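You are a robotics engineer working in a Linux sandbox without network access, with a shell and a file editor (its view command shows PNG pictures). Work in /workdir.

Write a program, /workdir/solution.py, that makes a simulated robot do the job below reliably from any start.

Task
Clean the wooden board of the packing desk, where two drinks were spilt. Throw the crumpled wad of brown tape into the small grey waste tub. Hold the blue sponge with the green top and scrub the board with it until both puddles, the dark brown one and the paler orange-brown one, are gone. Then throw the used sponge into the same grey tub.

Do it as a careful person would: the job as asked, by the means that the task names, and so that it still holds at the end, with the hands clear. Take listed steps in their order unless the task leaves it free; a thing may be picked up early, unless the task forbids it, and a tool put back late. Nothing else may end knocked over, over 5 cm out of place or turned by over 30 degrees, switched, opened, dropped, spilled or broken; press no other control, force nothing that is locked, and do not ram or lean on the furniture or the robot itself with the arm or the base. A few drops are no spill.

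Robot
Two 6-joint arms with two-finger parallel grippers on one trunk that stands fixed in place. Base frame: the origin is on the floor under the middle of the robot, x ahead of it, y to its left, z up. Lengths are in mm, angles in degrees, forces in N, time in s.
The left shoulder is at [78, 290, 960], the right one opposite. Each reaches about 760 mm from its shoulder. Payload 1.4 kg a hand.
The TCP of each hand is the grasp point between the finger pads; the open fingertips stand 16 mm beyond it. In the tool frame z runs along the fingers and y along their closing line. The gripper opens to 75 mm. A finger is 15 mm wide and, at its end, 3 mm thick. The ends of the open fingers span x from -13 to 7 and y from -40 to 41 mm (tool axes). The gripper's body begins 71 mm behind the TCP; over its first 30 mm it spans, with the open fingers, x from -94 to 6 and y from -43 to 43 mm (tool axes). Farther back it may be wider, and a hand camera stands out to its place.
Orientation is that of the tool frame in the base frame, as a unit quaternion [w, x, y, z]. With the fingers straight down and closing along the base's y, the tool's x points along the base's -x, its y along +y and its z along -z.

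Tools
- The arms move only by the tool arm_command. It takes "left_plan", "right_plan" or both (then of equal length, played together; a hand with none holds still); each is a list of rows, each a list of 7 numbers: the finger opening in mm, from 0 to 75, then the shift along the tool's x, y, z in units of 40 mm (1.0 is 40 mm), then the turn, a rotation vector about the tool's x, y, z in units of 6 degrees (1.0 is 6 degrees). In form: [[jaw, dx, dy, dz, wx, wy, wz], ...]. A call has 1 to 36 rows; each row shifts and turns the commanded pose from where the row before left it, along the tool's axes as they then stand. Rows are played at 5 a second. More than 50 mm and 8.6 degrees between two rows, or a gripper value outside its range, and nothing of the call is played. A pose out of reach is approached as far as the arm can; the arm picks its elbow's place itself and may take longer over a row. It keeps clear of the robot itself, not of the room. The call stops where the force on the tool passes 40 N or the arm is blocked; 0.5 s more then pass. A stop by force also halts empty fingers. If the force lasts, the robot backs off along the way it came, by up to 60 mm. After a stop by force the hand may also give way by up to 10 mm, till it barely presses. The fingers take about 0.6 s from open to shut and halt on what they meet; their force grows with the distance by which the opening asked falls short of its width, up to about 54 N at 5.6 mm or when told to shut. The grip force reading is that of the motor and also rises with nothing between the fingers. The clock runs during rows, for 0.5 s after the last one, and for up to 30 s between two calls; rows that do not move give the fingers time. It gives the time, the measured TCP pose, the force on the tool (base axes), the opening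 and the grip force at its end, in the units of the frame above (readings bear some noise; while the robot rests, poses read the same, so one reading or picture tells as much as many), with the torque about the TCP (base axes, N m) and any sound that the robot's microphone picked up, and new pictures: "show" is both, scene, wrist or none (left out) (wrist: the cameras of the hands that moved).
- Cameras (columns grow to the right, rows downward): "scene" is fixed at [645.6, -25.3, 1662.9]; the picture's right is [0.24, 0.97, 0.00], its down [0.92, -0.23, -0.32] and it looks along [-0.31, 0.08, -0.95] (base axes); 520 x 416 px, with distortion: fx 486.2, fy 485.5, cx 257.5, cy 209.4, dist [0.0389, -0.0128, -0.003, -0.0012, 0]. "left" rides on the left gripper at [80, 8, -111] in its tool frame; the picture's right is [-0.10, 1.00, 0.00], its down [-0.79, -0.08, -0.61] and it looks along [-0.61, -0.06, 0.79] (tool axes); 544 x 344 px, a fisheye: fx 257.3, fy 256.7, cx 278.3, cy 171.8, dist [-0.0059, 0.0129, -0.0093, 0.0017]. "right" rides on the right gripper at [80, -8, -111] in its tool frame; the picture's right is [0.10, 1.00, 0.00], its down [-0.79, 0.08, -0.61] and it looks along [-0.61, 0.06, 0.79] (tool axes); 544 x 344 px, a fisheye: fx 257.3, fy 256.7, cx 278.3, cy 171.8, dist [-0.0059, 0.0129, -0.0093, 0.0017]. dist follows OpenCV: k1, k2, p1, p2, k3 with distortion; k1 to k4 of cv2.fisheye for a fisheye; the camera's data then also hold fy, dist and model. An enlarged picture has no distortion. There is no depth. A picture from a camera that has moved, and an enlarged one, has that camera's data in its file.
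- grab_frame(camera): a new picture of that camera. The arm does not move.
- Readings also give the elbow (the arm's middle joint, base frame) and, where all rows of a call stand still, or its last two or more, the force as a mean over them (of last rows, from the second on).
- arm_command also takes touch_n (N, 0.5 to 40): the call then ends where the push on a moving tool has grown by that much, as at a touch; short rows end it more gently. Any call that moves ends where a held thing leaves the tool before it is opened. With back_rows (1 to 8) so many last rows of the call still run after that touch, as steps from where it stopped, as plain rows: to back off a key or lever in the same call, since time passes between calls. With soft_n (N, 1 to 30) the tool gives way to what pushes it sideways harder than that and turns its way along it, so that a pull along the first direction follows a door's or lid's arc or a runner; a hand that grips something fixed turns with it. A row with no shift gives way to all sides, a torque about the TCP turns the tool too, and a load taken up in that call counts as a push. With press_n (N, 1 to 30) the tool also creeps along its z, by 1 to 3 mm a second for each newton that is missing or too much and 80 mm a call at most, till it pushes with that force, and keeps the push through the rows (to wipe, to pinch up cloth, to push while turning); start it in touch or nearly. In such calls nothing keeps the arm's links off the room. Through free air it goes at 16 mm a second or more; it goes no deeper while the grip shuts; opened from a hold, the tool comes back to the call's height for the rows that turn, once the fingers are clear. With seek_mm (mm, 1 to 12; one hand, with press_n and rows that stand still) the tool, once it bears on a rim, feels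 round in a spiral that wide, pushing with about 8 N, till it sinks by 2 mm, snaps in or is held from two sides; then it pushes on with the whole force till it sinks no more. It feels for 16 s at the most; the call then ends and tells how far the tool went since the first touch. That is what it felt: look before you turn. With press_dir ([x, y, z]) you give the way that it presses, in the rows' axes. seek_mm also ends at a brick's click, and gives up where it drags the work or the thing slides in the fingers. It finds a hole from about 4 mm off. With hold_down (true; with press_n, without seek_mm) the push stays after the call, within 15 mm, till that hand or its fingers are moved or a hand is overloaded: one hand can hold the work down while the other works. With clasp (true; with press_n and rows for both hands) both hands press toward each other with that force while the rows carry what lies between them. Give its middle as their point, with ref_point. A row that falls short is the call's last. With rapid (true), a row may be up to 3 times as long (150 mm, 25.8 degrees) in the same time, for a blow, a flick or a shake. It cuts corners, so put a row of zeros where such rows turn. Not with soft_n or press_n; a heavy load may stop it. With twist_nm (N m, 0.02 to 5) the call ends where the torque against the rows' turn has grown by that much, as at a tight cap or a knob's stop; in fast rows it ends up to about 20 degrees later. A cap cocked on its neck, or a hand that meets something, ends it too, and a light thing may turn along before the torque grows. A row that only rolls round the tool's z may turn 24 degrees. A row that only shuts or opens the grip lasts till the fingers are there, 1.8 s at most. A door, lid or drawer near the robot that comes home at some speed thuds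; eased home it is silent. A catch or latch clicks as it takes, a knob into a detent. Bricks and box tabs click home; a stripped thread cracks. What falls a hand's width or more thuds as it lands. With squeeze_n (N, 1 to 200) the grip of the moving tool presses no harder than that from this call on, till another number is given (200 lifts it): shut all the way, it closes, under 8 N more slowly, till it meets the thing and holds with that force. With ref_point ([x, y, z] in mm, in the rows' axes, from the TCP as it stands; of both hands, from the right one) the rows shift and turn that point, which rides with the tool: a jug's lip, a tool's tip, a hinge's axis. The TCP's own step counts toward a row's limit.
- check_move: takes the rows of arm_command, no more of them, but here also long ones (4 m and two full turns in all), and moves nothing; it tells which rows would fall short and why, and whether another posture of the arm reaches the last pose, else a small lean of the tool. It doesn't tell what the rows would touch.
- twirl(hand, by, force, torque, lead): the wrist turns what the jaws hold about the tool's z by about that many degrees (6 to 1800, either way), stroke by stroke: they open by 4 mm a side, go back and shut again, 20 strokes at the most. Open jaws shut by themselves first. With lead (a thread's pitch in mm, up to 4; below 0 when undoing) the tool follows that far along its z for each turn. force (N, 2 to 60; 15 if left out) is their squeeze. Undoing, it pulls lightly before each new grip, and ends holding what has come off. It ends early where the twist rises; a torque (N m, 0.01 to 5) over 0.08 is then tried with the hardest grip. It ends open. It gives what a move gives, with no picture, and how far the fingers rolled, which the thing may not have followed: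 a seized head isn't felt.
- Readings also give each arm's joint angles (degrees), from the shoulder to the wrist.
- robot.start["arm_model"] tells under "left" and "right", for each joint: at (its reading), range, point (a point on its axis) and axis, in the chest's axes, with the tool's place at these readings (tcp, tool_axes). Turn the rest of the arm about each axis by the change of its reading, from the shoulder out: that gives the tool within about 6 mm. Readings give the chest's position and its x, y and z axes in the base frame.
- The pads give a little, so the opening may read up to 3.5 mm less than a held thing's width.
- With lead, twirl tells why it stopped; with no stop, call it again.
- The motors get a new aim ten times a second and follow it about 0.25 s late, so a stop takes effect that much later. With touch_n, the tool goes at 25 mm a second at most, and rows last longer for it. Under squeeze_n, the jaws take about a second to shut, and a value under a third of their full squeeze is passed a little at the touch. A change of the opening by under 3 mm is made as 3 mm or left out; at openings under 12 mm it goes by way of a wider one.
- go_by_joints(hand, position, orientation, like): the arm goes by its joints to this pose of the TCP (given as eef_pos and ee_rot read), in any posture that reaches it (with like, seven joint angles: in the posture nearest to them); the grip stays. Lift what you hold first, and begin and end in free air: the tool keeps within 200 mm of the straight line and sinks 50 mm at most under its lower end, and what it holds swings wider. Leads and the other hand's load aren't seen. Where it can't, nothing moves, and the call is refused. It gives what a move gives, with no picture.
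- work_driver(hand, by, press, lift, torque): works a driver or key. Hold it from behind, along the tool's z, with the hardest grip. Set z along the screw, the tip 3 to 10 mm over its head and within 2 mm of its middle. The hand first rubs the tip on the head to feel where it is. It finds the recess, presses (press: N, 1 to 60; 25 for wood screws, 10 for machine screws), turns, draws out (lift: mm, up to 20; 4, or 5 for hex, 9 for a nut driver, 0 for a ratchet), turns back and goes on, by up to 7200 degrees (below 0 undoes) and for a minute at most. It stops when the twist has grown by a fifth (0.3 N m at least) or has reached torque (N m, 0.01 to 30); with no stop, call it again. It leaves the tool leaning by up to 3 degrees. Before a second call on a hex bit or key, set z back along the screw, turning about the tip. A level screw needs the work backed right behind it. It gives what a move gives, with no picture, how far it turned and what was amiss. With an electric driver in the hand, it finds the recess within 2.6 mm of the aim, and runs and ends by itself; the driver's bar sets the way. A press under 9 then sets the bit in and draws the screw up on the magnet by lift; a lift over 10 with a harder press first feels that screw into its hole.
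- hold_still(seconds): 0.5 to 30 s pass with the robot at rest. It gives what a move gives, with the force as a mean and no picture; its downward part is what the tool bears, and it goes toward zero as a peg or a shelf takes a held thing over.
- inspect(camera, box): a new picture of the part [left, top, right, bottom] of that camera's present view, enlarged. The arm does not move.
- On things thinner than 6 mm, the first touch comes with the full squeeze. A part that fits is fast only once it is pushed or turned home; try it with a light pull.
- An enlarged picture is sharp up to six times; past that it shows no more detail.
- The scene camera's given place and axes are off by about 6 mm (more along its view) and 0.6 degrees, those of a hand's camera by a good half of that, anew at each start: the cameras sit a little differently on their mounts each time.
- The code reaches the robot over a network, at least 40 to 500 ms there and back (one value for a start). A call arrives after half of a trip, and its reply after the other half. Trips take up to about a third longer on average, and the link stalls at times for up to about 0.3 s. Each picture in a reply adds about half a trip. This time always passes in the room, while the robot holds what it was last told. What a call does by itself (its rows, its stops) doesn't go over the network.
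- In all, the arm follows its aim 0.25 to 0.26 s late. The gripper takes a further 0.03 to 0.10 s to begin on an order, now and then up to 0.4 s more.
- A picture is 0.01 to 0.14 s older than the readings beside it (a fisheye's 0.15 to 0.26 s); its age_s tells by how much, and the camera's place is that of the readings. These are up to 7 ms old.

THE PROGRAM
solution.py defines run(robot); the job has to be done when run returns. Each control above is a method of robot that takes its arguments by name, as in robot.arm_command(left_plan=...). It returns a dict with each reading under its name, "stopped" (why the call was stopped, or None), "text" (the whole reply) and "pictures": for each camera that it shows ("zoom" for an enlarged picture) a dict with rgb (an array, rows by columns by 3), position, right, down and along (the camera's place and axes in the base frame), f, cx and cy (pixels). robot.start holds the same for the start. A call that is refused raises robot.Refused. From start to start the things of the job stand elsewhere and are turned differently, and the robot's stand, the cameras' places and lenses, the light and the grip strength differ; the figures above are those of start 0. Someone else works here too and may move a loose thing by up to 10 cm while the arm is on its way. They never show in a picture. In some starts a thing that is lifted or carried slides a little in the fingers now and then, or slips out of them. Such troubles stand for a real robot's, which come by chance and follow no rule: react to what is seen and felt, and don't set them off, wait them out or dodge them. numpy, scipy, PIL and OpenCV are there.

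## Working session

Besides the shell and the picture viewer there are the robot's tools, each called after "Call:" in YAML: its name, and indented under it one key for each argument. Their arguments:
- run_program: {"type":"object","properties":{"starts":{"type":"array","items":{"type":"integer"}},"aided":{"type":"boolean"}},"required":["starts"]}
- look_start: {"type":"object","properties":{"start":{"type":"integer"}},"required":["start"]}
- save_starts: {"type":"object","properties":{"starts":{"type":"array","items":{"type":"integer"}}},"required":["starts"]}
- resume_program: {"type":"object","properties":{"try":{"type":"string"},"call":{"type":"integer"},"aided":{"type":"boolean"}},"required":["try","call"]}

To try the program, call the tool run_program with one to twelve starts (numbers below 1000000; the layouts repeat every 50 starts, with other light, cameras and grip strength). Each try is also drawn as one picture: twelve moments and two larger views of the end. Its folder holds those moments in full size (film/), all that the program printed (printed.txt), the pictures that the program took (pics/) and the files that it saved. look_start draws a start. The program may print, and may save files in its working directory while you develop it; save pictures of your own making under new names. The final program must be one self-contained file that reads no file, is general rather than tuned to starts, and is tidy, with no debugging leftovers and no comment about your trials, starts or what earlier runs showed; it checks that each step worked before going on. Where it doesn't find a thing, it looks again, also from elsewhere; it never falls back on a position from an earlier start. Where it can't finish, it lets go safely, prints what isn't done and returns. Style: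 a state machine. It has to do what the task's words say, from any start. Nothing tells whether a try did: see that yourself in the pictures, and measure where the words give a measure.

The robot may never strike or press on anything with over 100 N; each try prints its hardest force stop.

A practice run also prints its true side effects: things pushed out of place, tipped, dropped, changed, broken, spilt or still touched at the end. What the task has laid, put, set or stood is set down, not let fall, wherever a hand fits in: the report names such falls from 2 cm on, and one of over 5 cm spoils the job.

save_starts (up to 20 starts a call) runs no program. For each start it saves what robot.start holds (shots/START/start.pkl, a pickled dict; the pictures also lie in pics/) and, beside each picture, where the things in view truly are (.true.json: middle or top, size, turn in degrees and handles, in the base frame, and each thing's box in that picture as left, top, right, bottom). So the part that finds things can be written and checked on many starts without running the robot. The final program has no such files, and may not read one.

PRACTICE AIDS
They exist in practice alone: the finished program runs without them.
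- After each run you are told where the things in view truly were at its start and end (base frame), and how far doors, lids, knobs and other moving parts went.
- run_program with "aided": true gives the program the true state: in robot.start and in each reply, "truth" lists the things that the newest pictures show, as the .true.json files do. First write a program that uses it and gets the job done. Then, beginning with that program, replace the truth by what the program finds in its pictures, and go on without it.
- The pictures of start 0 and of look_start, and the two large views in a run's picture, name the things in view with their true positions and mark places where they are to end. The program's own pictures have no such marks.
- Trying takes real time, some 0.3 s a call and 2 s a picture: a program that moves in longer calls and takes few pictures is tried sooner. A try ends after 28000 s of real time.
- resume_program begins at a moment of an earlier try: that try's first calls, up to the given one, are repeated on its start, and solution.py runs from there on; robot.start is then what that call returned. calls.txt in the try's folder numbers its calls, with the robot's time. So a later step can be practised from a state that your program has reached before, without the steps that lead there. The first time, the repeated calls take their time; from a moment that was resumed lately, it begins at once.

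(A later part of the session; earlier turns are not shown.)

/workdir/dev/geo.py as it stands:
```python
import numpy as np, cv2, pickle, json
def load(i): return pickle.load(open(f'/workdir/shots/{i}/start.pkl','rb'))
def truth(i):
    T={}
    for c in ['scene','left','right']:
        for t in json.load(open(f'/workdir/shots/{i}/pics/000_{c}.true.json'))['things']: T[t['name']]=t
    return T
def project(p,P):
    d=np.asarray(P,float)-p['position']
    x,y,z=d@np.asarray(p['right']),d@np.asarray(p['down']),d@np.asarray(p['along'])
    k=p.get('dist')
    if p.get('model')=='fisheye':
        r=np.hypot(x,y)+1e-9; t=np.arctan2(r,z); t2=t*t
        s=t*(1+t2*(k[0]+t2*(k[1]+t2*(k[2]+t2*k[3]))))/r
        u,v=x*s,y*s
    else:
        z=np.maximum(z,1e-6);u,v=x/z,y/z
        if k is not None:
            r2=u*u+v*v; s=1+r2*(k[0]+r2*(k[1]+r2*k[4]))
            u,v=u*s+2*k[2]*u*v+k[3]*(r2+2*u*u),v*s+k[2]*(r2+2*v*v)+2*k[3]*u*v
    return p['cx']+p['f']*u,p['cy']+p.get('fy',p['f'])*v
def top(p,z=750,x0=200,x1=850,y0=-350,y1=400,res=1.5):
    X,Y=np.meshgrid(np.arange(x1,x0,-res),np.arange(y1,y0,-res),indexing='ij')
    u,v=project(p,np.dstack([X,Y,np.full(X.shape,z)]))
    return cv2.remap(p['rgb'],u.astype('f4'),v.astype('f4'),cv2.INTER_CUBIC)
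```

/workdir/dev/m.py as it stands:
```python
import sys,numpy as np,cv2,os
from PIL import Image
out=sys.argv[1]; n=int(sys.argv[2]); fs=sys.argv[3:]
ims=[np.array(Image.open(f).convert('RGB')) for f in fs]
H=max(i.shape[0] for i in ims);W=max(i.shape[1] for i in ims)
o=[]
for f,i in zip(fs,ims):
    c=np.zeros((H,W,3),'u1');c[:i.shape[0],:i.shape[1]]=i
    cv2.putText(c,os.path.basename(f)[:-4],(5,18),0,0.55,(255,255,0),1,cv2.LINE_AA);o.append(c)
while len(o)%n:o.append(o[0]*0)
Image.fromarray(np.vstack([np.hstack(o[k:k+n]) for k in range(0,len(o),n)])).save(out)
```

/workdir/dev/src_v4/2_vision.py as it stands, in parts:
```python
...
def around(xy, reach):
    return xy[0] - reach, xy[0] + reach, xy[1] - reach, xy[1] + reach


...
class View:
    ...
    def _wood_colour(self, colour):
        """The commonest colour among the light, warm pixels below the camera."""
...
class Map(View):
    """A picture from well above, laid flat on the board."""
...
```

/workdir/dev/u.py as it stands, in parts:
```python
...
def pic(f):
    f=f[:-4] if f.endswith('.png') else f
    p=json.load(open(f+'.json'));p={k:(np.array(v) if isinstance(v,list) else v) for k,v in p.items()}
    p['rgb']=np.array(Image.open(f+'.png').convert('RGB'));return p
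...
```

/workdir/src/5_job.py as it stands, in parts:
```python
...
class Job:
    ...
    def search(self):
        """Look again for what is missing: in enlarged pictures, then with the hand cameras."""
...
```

```bash
cd /workdir; grep -B9 'SETBACK' runs/026_start22/log.txt | cut -c1-230;  grep -B9 'SETBACK' runs/026_start8/log.txt | cut -c1-230; grep -B3 -A3 'MOVED' runs/026_start8/log.txt | cut -c1-230; head -6 runs/026_start25/log.txt | cut -c1-230
```

```text
#34 t59 p8 survey Box([570.7  48.6] yaw -47 foot 750.0) Box([431.6 205. ] yaw 29 foot 750.0) None <[374.3  63.8] [ 597.8 -123. ]> |r [ 268.  -437.1  998.4] [-30.1  11.6  -0.4] w0.4 F[-2.6  2.5 -3.5]
#34 t59 p8 STATE take_sponge 
#38 t66 p11 sponge seen <Box([435.9 213.2] yaw 26 foot 797.6) m0.39 l2.1> |r [392.8 179.3 877.6] [28.7 45.4  0.4] w75.0 F[-2.9 -6.  -0.7]
#40 t70 p12 sponge seen <Box([439.6 210. ] yaw 26 foot 794.1) m0.28 l3.0> |r [429.9 212.2 844.7] [26.6 45.8  1.8] w75.0 F[-2.4 -1.1  0.8] T:sponge[451. 194. 766.]
   td [435.  206.1 799.1] 10.80 11.40 [1.4 5.2 1.5]
   td [434.7 206.4 790. ] 10.30 11.40 [-2.5 -1.1  2.9]
   td [435.1 207.  782.6] 12.00 11.40 [0.3 1.4 3.5]
   td [435.1 207.  782.2] 19.00 11.40 [-2.1 -0.8  5.9]
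#47 t77 p12 felt -5.83 Pose([434.1 205.1 800. ] [26.2 45.   2.6]) |r [435.1 207.  782.2] [26.3 46.1  2.8] w75.0 F[-2.1 -0.8  5.9] T:sponge[451. 194. 766.]
#52 t84 p12 SETBACK something is under the right hand |r [435.2 205.4 799.2] [26.2 46.   2.9] w75.0 F[-0.7 -0.6  0.5] T:sponge[451. 194. 766.]
#64 t119 p13 in tub True False |l [ 296.9  391.  1028.1] [20.2 18.   0.2] w0.2 F[-2.2 -1.7 -3.3]
#64 t119 p13 survey Box([619.2  74.7] yaw -44 foot 750.0) Box([403.8 209.8] yaw 51 foot 750.0) None <[427.1  90.3] [650.3 -99.1]> |l [ 296.9  391.  1028.1] [20.2 18.   0.2] w0.2 F[-2.2 -1.7 -3.3]
#64 t119 p13 STATE take_sponge 
#68 t127 p16 sponge seen <Box([398. 213.] yaw 55 foot 788.2) m0.29 l0.8> |r [367.8 163.  874.9] [50.  45.1 -0.2] w75.0 F[-3.1 -4.6  0.6] T:sponge[406. 207. 766.]
#70 t130 p17 sponge seen <Box([399.7 209.3] yaw 54 foot 786.5) m0.29 l1.4> |r [394.4 210.1 834. ] [55.  45.5 -0.8] w75.0 F[-1.1 -0.3  1.1] T:sponge[406. 207. 766.]
   td [395.3 205.6 782.3] 7.14 10.54 [-1.1 -0.3  1.4]
   td [396.6 206.1 775. ] 11.24 10.54 [-1.6 -3.   4.7]
   td [397.2 206.1 774.4] 17.94 10.54 [-6.  -7.5  6.2]
#77 t138 p17 felt -5.30 Pose([395.3 204.9 791.7] [54.2 45.  -1.4]) |r [397.2 206.1 774.4] [54.7 46.  -1.1] w75.0 F[-6.  -7.5  6.2] T:sponge[406. 207. 766.]
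#82 t145 p17 SETBACK something is under the right hand |r [397.1 205.6 793.4] [54.6 45.8 -1.2] w75.0 F[ 0.3 -0.2  1.9] T:sponge[406. 207. 766.]
#176 t372 p41 STATE scrub 
#180 t378 p43 load located [ 11.1 -17.8] [-15.2   9.9   8. ] |r [617.1 -70.9 818.6] [72.2 41.3 -1.5] w29.1 F[-16.   -2.8  -0.1] T:sponge[621. -63. 801.]
  !! 181 right hand out of reach, approached as far as the arm can: row 5 (row 5: the arm can't take that pose from this posture; short by 10.0 mm and 0.0 degrees)
#184 t383 p44 TUB MOVED |r [617.  -94.8 804.7] [72.1 40.3 -0.1] w29.1 F[10.8  3.  -1.8] T:sponge[618. -87. 784.]
#187 t390 p45 STATE scrub 
#191 t397 p47 load located [-2.6  0.8] [-4.2 -7.9  8. ] |r [632.1 -87.1 824.2] [52.2 42.1 -1.3] w29.1 F[1.4 0.2 3.1] T:sponge[638. -81. 804.]
   td [635.2 -85.7 787.3] 14.28 7.30 [0.1 0.3 3. ]
--
#211 t456 p50 residue [650.3 -99.1] 0  |r [399.  204.6 877.2] [56. 47. -0.] w29.1 F[ -8.  -10.4  -1.2] T:sponge[409. 209. 852.]
#211 t456 p50 STATE bin_sponge 
#211 t456 p50 drop Pose([604.1  59.7 872. ] [-46.6  46.5  48. ]) |r [399.  204.6 877.2] [56. 47. -0.] w29.1 F[ -8.  -10.4  -1.2] T:sponge[409. 209. 852.]
#214 t464 p51 TUB MOVED |r [602.8  58.7 873.3] [-46.4  46.2  48.1] w29.1 F[-4.6 -2.6  1.7] T:wad[624.  78. 764.] T:sponge[625.  52. 855.] T:tub[622.  71. 780.]
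#216 t470 p52 STATE bin_sponge 
#216 t470 p52 drop Pose([604.   63.3 872. ] [-46.3  46.5  48. ]) |r [400.4 204.2 872.6] [55.7 46.4 -0.2] w29.1 F[-7.3 -8.4 -0.2] T:sponge[412. 207. 847.]
#220 t478 p54 load located [-2.8 21.7] [-6.8 -7.1  8. ] |r [603.2  63.4 872.7] [-46.   46.4  48.3] w29.1 F[-6.9 -7.6  1.1] T:wad[624.  78. 764.] T:sponge[626.  56. 854.] T:tub[622.  71. 780.]
#0 t0 p0 STATE survey 
#3 t6 p1 survey Box([553.3  -4.7] yaw -46 foot 750.0) Box([367.4 141.6] yaw -53 foot 750.0) Box([504.8 -91.8] yaw 9 foot 750.0) <[359.   16.1]> |r [ 264.9 -440.4  999.3] [-30.2  11.6  -0.2] w74.9 F[-3.9  3.8 -4.5]
#3 t6 p1 STATE search 
#18 t29 p12 search Box([553.3  -4.7] yaw -46 foot 750.0) Box([367.4 141.6] yaw -53 foot 750.0) Box([504.8 -91.8] yaw 9 foot 750.0) <[359.   16.1] [ 578.1 -165.1]> |r [ 269.8 -439.5  999.5] [-30.   12.1  -0.3] w74.9 F[-2.3  2.2 -3.
#18 t29 p12 STATE take_wad 
#18 t29 p12 wad plan Pose([501.9 -92.4 769.3] [11.1 45.   0. ]) 56.07 |r [ 269.8 -439.5  999.5] [-30.   12.1  -0.3] w74.9 F[-2.3  2.2 -3.1]
```

```bash
cd /workdir; cat > dev/wadpics.py <<'E'
import sys,glob,re
from PIL import Image,ImageDraw
ims=[]
for d in sys.argv[1:]:
    L=open(d+'/log.txt').read().split('\n')
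    fs=sorted(f for f in glob.glob(d+'/pics/*.png') if not f.split('/')[-1].startswith('000'))
    for k,l in enumerate(L):
        m=re.match(r'#\d+ t\d+ p(\d+) pressed',l)
        if m:
            f=fs[int(m[1])]; w=re.search(r' w([\d.]+)',L[k+1]); 
            im=Image.open(f).crop((190,50,370,210)).resize((360,320),Image.LANCZOS).point(lambda v:int(255*(v/255)**0.7))
            ImageDraw.Draw(im).text((3,3),d[-11:]+' w'+(w[1] if w else '')+' '+re.search(r'\] (\[.*?\]) w',l)[1],fill=(255,255,0)); ims.append(im)
n=4;W=Image.new('RGB',(n*360,(len(ims)+n-1)//n*320))
for k,im in enumerate(ims): W.paste(im,((k%n)*360,(k//n)*320))
W.save('/workdir/view/a.png')
E
python3 dev/wadpics.py runs/026_*
```

```text
(no output)
```

View /workdir/view/a.png

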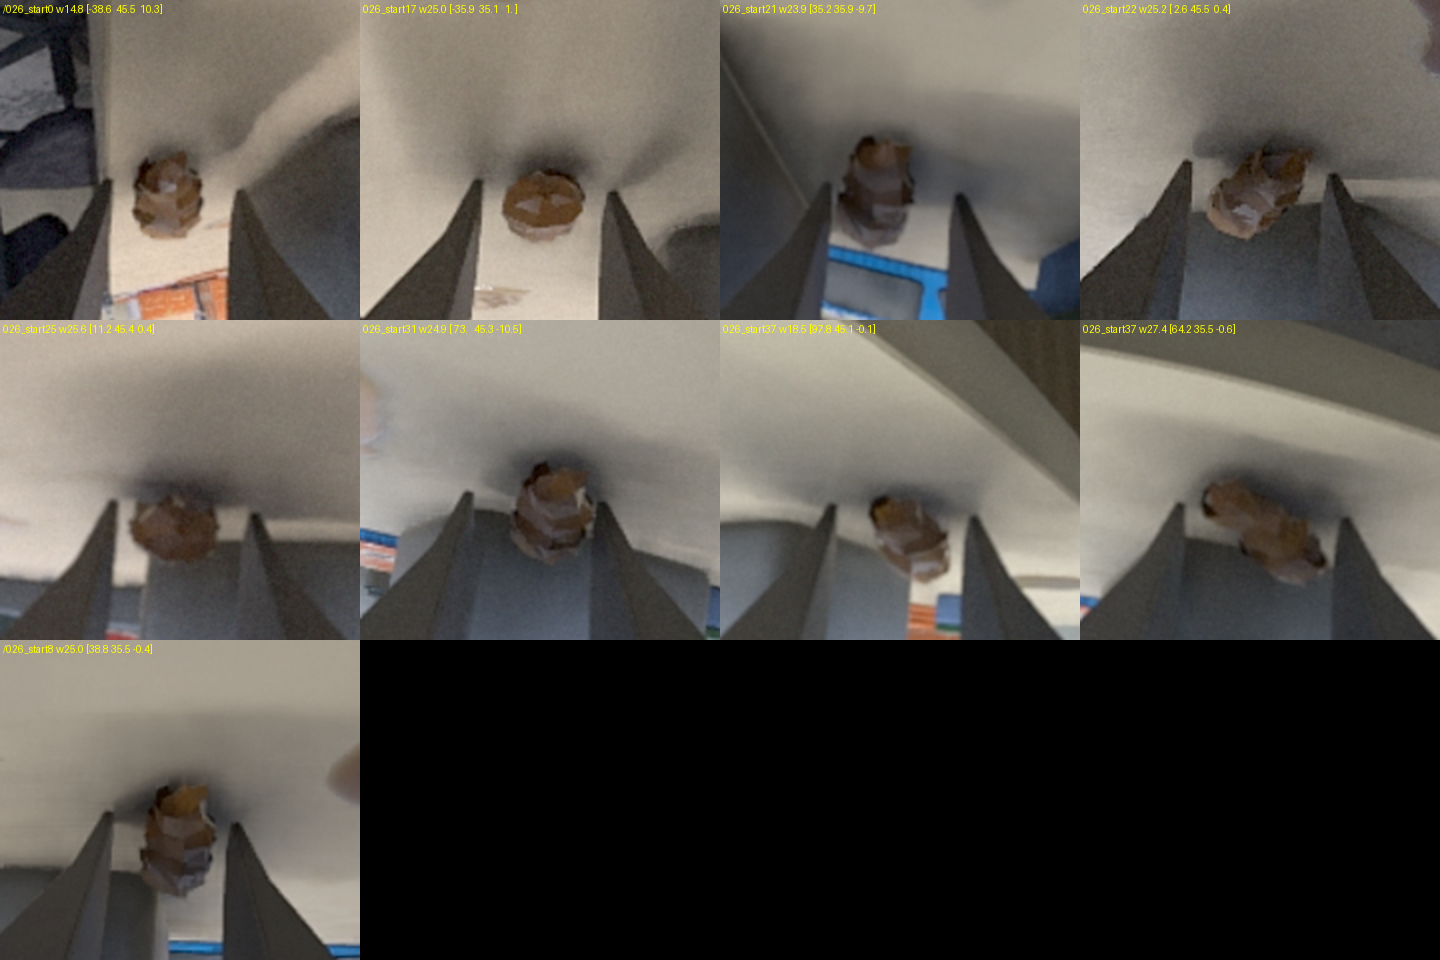

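```bash
cd /workdir; cat > dev/pp.py <<'E'
import sys,glob
d=sys.argv[1]
fs=sorted(f for f in glob.glob(d+'/pics/*.png') if not f.split('/')[-1].startswith('000'))
print(' '.join(fs[int(k)-1] for k in sys.argv[2:]))
E
python3 dev/m.py view/a.png 3 $(python3 dev/pp.py runs/026_start37 13 14 80 81) $(python3 dev/pp.py runs/026_start8 44 51); python3 dev/pp.py runs/026_start37 13 14 80 81;  python3 dev/pp.py runs/026_start8 12 44 51
```

```text
runs/026_start37/pics/081_scene.png runs/026_start37/pics/082_zoom.png runs/026_start37/pics/270_zoom.png runs/026_start37/pics/272_zoom.png
runs/026_start8/pics/081_scene.png runs/026_start8/pics/218_scene.png runs/026_start8/pics/250_scene.png
```

View /workdir/view/a.png

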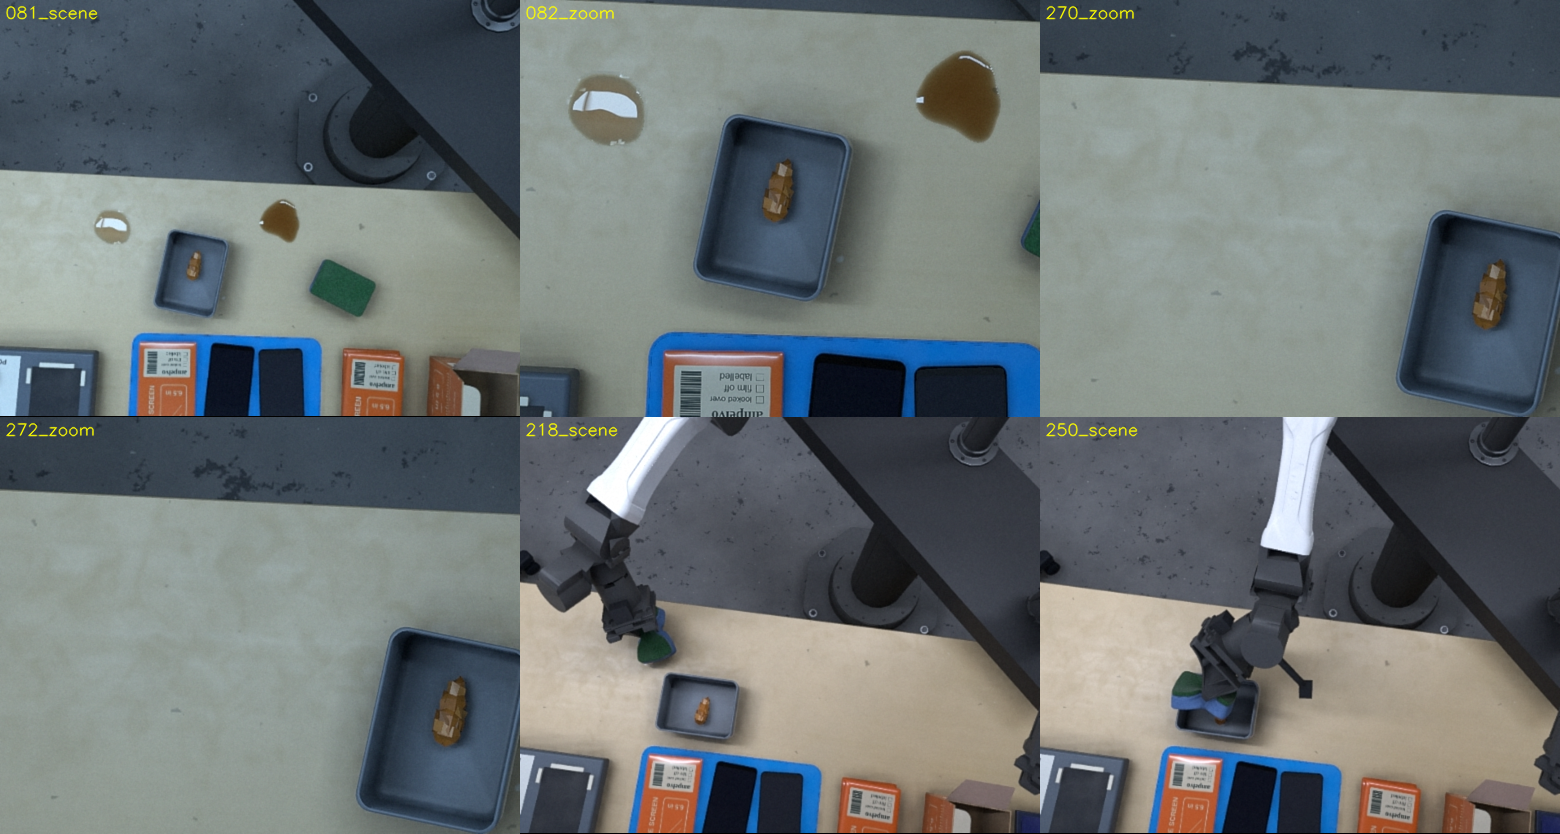

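```bash
cd /workdir/dev; cat t1.py | head -30; cat > t9.py <<'E'
from t1 import *
def mode(rgb,mask):
    log=np.log(rgb+4); c=np.dstack([log[...,0]-log[...,1],log[...,1]-log[...,2],log[...,1]])[mask]
    return np.median(c,axis=0)
for i in range(40):
    st=load(i); v=Map(st['pictures']['scene']); log=np.log(v.rgb+4); col=np.dstack([log[...,0]-log[...,1],log[...,1]-log[...,2],log[...,1]])
    o=f'{i} {v._wood_colour(col)} {mode(v.rgb,v.wood)} '
    for s in ('left','right'):
        h=Map(st['pictures'][s]); log=np.log(h.rgb+4); col=np.dstack([log[...,0]-log[...,1],log[...,1]-log[...,2],log[...,1]]); o+=f' {h._wood_colour(col)}'
    print(o)
for f in ['082_zoom','270_zoom','081_scene']:
    p=pic('/workdir/runs/026_start37/pics/'+f); v=Map(p,around((620,-100),120),1.0); log=np.log(v.rgb+4); col=np.dstack([log[...,0]-log[...,1],log[...,1]-log[...,2],log[...,1]])
    print(f,v._wood_colour(col),np.percentile(col[v.seen&(col[...,2]>4.9)],[5,50,95],axis=0))
E
python3 t9.py
```

```text
from geo import load,truth
exec(open('/workdir/dev/u.py').read())
np.set_printoptions(precision=0,suppress=True)
class Rb: pass
def tb(i):
    T=truth(i);c=np.array(T['sponge']['corners']);e=max(c[1]-c[0],c[2]-c[1],key=lambda e:np.linalg.norm(e[:2]))
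    return (replace(WAD,xy=np.array(T['tape wad']['centre'][:2]),yaw=T['tape wad']['yaw']),
     replace(TUB,xy=np.array(T['desk waste tub']['centre'][:2]),yaw=T['desk waste tub']['yaw']+90),
     replace(SPONGE,xy=np.array(T['sponge']['centre'][:2]),yaw=bearing(e)))
def d(a,b): return f'{a.xy-b.xy} {wrap(a.yaw-b.yaw,180):.0f}' if a else 'NONE'
if __name__=='__main__':
  for i in range(40):
    t0=time.time()
    v=Map(load(i)['pictures']['scene']);wad,tub,sp=tb(i)
    ps=v.brown_patches(); w=v.wad_among(ps)
    o=f'{i} tub {d(v.find_tub(),tub)} sp {d(v.find_sponge(),sp)} wad {d(w,wad)}'
    for p in ps:
        r=np.linalg.norm(p.points-[60,-300],axis=1)
        if p.area>1700 or np.linalg.norm(p.xy-wad.xy)>35: o+=f' | r{r.mean():.0f}/{r.max():.0f} a{p.area:.0f} s{p.strength:.2f} t{tub.outline_distance(p.points).min():.0f}'
    print(o)
0 [0. 0. 5.] [0. 0. 5.]  [0. 0. 5.] [0. 0. 5.]
1 [0. 0. 5.] [0. 0. 5.]  [0. 0. 5.] [0. 0. 5.]
2 [0. 0. 5.] [0. 0. 5.]  [0. 0. 5.] [0. 0. 5.]
3 [0. 0. 5.] [0. 0. 5.]  [0. 0. 5.] [0. 0. 5.]
4 [0. 0. 5.] [0. 0. 5.]  [0. 0. 5.] [0. 0. 5.]
5 [0. 0. 5.] [0. 0. 5.]  [0. 0. 5.] [0. 0. 5.]
6 [0. 0. 5.] [0. 0. 5.]  [0. 0. 5.] [0. 0. 5.]
7 [0. 0. 5.] [0. 0. 5.]  [0. 0. 5.] [0. 0. 5.]
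8 [0. 0. 5.] [0. 0. 5.]  [0. 0. 5.] [0. 0. 5.]
9 [0. 0. 5.] [0. 0. 5.]  [0. 0. 5.] [0. 0. 5.]
10 [0. 0. 5.] [0. 0. 6.]  [0. 0. 5.] [0. 0. 5.]
11 [0. 0. 5.] [0. 0. 5.]  [0. 0. 5.] [0. 0. 5.]
12 [0. 0. 5.] [0. 0. 5.]  [0. 0. 5.] [0. 0. 5.]
13 [0. 0. 5.] [0. 0. 5.]  [0. 0. 5.] [0. 0. 5.]
14 [0. 0. 5.] [0. 0. 5.]  [0. 0. 5.] [0. 0. 5.]
15 [0. 0. 5.] [0. 0. 5.]  [0. 0. 5.] [0. 0. 5.]
16 [0. 0. 5.] [0. 0. 5.]  [0. 0. 5.] [0. 0. 5.]
17 [0. 0. 5.] [0. 0. 5.]  [0. 0. 5.] [0. 0. 5.]
18 [0. 0. 5.] [0. 0. 5.]  [0. 0. 5.] [0. 0. 5.]
19 [0. 0. 5.] [0. 0. 5.]  [0. 0. 5.] [0. 0. 5.]
20 [0. 0. 5.] [0. 0. 5.]  [0. 0. 5.] [0. 0. 5.]
21 [0. 0. 5.] [0. 0. 5.]  [0. 0. 5.] [0. 0. 5.]
22 [0. 0. 5.] [0. 0. 5.]  [0. 0. 5.] [0. 0. 5.]
23 [0. 0. 5.] [0. 0. 5.]  [0. 0. 5.] [0. 0. 5.]
24 [0. 0. 5.] [0. 0. 5.]  [0. 0. 5.] [0. 0. 5.]
25 [0. 0. 5.] [0. 0. 5.]  [0. 0. 5.] [0. 0. 5.]
26 [0. 0. 5.] [0. 0. 5.]  [0. 0. 5.] [0. 0. 5.]
27 [0. 0. 5.] [0. 0. 5.]  [0. 0. 5.] [0. 0. 5.]
28 [0. 0. 5.] [0. 0. 5.]  [0. 0. 5.] [0. 0. 5.]
29 [0. 0. 5.] [0. 0. 5.]  [0. 0. 5.] [0. 0. 5.]
30 [0. 0. 5.] [0. 0. 5.]  [0. 0. 5.] [0. 0. 5.]
31 [0. 0. 5.] [0. 0. 5.]  [0. 0. 5.] [0. 0. 5.]
32 [0. 0. 5.] [0. 0. 5.]  [0. 0. 5.] [0. 0. 5.]
33 [0. 0. 5.] [0. 0. 5.]  [0. 0. 5.] [0. 0. 5.]
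34 [0. 0. 5.] [0. 0. 5.]  [0. 0. 5.] [0. 0. 5.]
35 [0. 0. 5.] [0. 0. 5.]  [0. 0. 5.] [0. 0. 5.]
36 [0. 0. 5.] [0. 0. 5.]  [0. 0. 5.] [0. 0. 5.]
37 [-0.  0.  5.] [-0.  0.  5.]  [0. 0. 5.] [0. 0. 5.]
38 [0. 0. 5.] [0. 0. 5.]  [0. 0. 5.] [0. 0. 5.]
39 [0. 0. 5.] [0. 0. 5.]  [0. 0. 5.] [0. 0. 5.]
082_zoom [0. 0. 5.] [[-0.  0.  5.]
 [-0.  0.  5.]
 [-0.  0.  5.]]
270_zoom [0. 0. 4.] [[-0.  0.  5.]
 [-0.  0.  5.]
 [-0.  0.  5.]]
081_scene [0. 0. 5.] [[-0.  0.  5.]
 [-0.  0.  5.]
 [-0.  0.  5.]]
```

```bash
cd /workdir/dev; sed -i '1a np.set_printoptions(precision=2,suppress=True,floatmode="fixed")' t9.py; python3 t9.py
```

```text
0 [0.08 0.12 4.98] [0.08 0.12 4.96]  [0.05 0.11 4.97] [0.12 0.17 5.12]
1 [0.09 0.13 5.10] [0.09 0.13 5.07]  [0.09 0.15 5.03] [0.05 0.12 4.95]
2 [0.01 0.08 5.13] [0.00 0.08 5.10]  [0.03 0.11 5.14] [0.07 0.14 4.98]
3 [0.17 0.20 5.06] [0.17 0.20 5.04]  [0.12 0.19 4.99] [0.12 0.20 5.01]
4 [0.09 0.15 5.03] [0.09 0.15 5.02]  [0.10 0.16 4.82] [0.08 0.14 4.91]
5 [0.08 0.07 5.06] [0.08 0.07 5.05]  [0.07 0.08 5.05] [0.10 0.11 5.09]
6 [0.12 0.15 5.08] [0.12 0.15 5.07]  [0.10 0.13 5.07] [0.08 0.14 5.08]
7 [0.09 0.15 5.21] [0.09 0.15 5.17]  [0.11 0.19 4.96] [0.06 0.16 4.92]
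8 [0.06 0.09 5.17] [0.06 0.10 5.13]  [0.08 0.15 4.98] [0.07 0.13 4.96]
9 [0.07 0.11 5.15] [0.07 0.11 5.15]  [0.08 0.12 4.93] [0.09 0.13 5.10]
10 [0.02 0.07 5.44] [0.01 0.05 5.51]  [0.07 0.09 5.24] [0.06 0.08 4.97]
11 [0.05 0.09 5.24] [0.05 0.09 5.23]  [0.07 0.11 5.14] [0.08 0.10 5.15]
12 [0.09 0.15 5.07] [0.09 0.15 5.05]  [0.11 0.14 5.06] [0.09 0.16 5.01]
13 [0.04 0.07 5.17] [0.04 0.07 5.15]  [0.06 0.11 5.04] [0.04 0.09 5.16]
14 [0.13 0.17 5.13] [0.13 0.18 5.08]  [0.09 0.17 5.04] [0.13 0.19 5.16]
15 [0.06 0.06 5.16] [0.06 0.06 5.10]  [0.07 0.11 5.16] [0.08 0.12 5.21]
16 [0.06 0.11 5.16] [0.06 0.11 5.13]  [0.02 0.10 5.06] [0.08 0.16 5.13]
17 [0.07 0.09 5.11] [0.07 0.09 5.08]  [0.08 0.11 5.10] [0.09 0.14 5.10]
18 [0.02 0.05 5.18] [0.02 0.04 5.19]  [0.05 0.07 5.14] [0.06 0.09 5.29]
19 [0.07 0.09 5.18] [0.07 0.09 5.17]  [0.05 0.10 5.13] [0.08 0.10 5.10]
20 [0.10 0.14 5.07] [0.10 0.14 5.04]  [0.08 0.11 4.94] [0.12 0.14 5.06]
21 [0.11 0.12 5.22] [0.11 0.13 5.20]  [0.06 0.13 4.95] [0.05 0.11 4.97]
22 [0.04 0.05 5.13] [0.04 0.05 5.11]  [0.04 0.11 4.99] [0.06 0.12 5.03]
23 [0.07 0.11 5.07] [0.07 0.11 5.06]  [0.08 0.13 5.12] [0.06 0.11 4.94]
24 [0.06 0.08 5.09] [0.06 0.08 5.07]  [0.09 0.10 4.92] [0.08 0.13 5.01]
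25 [0.01 0.06 5.31] [0.01 0.06 5.28]  [0.06 0.11 5.23] [0.10 0.13 5.03]
26 [0.04 0.09 5.10] [0.04 0.10 5.06]  [0.08 0.12 5.04] [0.10 0.15 4.89]
27 [0.06 0.08 5.14] [0.06 0.08 5.10]  [0.08 0.12 4.99] [0.10 0.12 5.11]
28 [0.06 0.10 5.19] [0.06 0.09 5.18]  [0.05 0.11 5.06] [0.04 0.10 5.06]
29 [0.09 0.14 5.16] [0.09 0.14 5.13]  [0.09 0.14 4.98] [0.10 0.17 5.17]
30 [0.08 0.10 5.15] [0.09 0.10 5.12]  [0.13 0.14 5.11] [0.06 0.12 4.97]
31 [0.04 0.07 5.13] [0.04 0.07 5.11]  [0.05 0.10 4.84] [0.04 0.09 5.04]
32 [0.09 0.13 5.11] [0.09 0.13 5.07]  [0.10 0.13 5.00] [0.07 0.12 5.03]
33 [0.08 0.12 5.18] [0.08 0.12 5.16]  [0.06 0.10 5.04] [0.06 0.12 4.94]
34 [0.09 0.14 5.12] [0.09 0.14 5.11]  [0.08 0.14 4.86] [0.11 0.16 5.17]
35 [0.05 0.12 5.10] [0.05 0.12 5.07]  [0.05 0.11 5.09] [0.04 0.11 5.07]
36 [0.07 0.03 5.05] [0.07 0.03 5.04]  [0.10 0.14 4.97] [0.08 0.14 4.84]
37 [-0.04  0.10  4.86] [-0.06  0.05  5.09]  [0.08 0.13 5.10] [0.04 0.12 5.10]
38 [0.06 0.06 5.07] [0.06 0.06 5.06]  [0.04 0.06 5.05] [0.07 0.09 5.13]
39 [0.09 0.10 5.09] [0.09 0.10 5.07]  [0.08 0.12 5.09] [0.11 0.16 5.00]
082_zoom [0.04 0.17 4.74] [[-0.08  0.02  4.94]
 [-0.07  0.03  5.05]
 [-0.06  0.06  5.10]]
270_zoom [0.17 0.25 4.47] [[-0.08  0.02  4.95]
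 [-0.07  0.03  5.06]
 [-0.06  0.05  5.11]]
081_scene [0.02 0.16 4.94] [[-0.08  0.01  4.96]
 [-0.07  0.03  5.21]
 [-0.04  0.06  5.26]]
```

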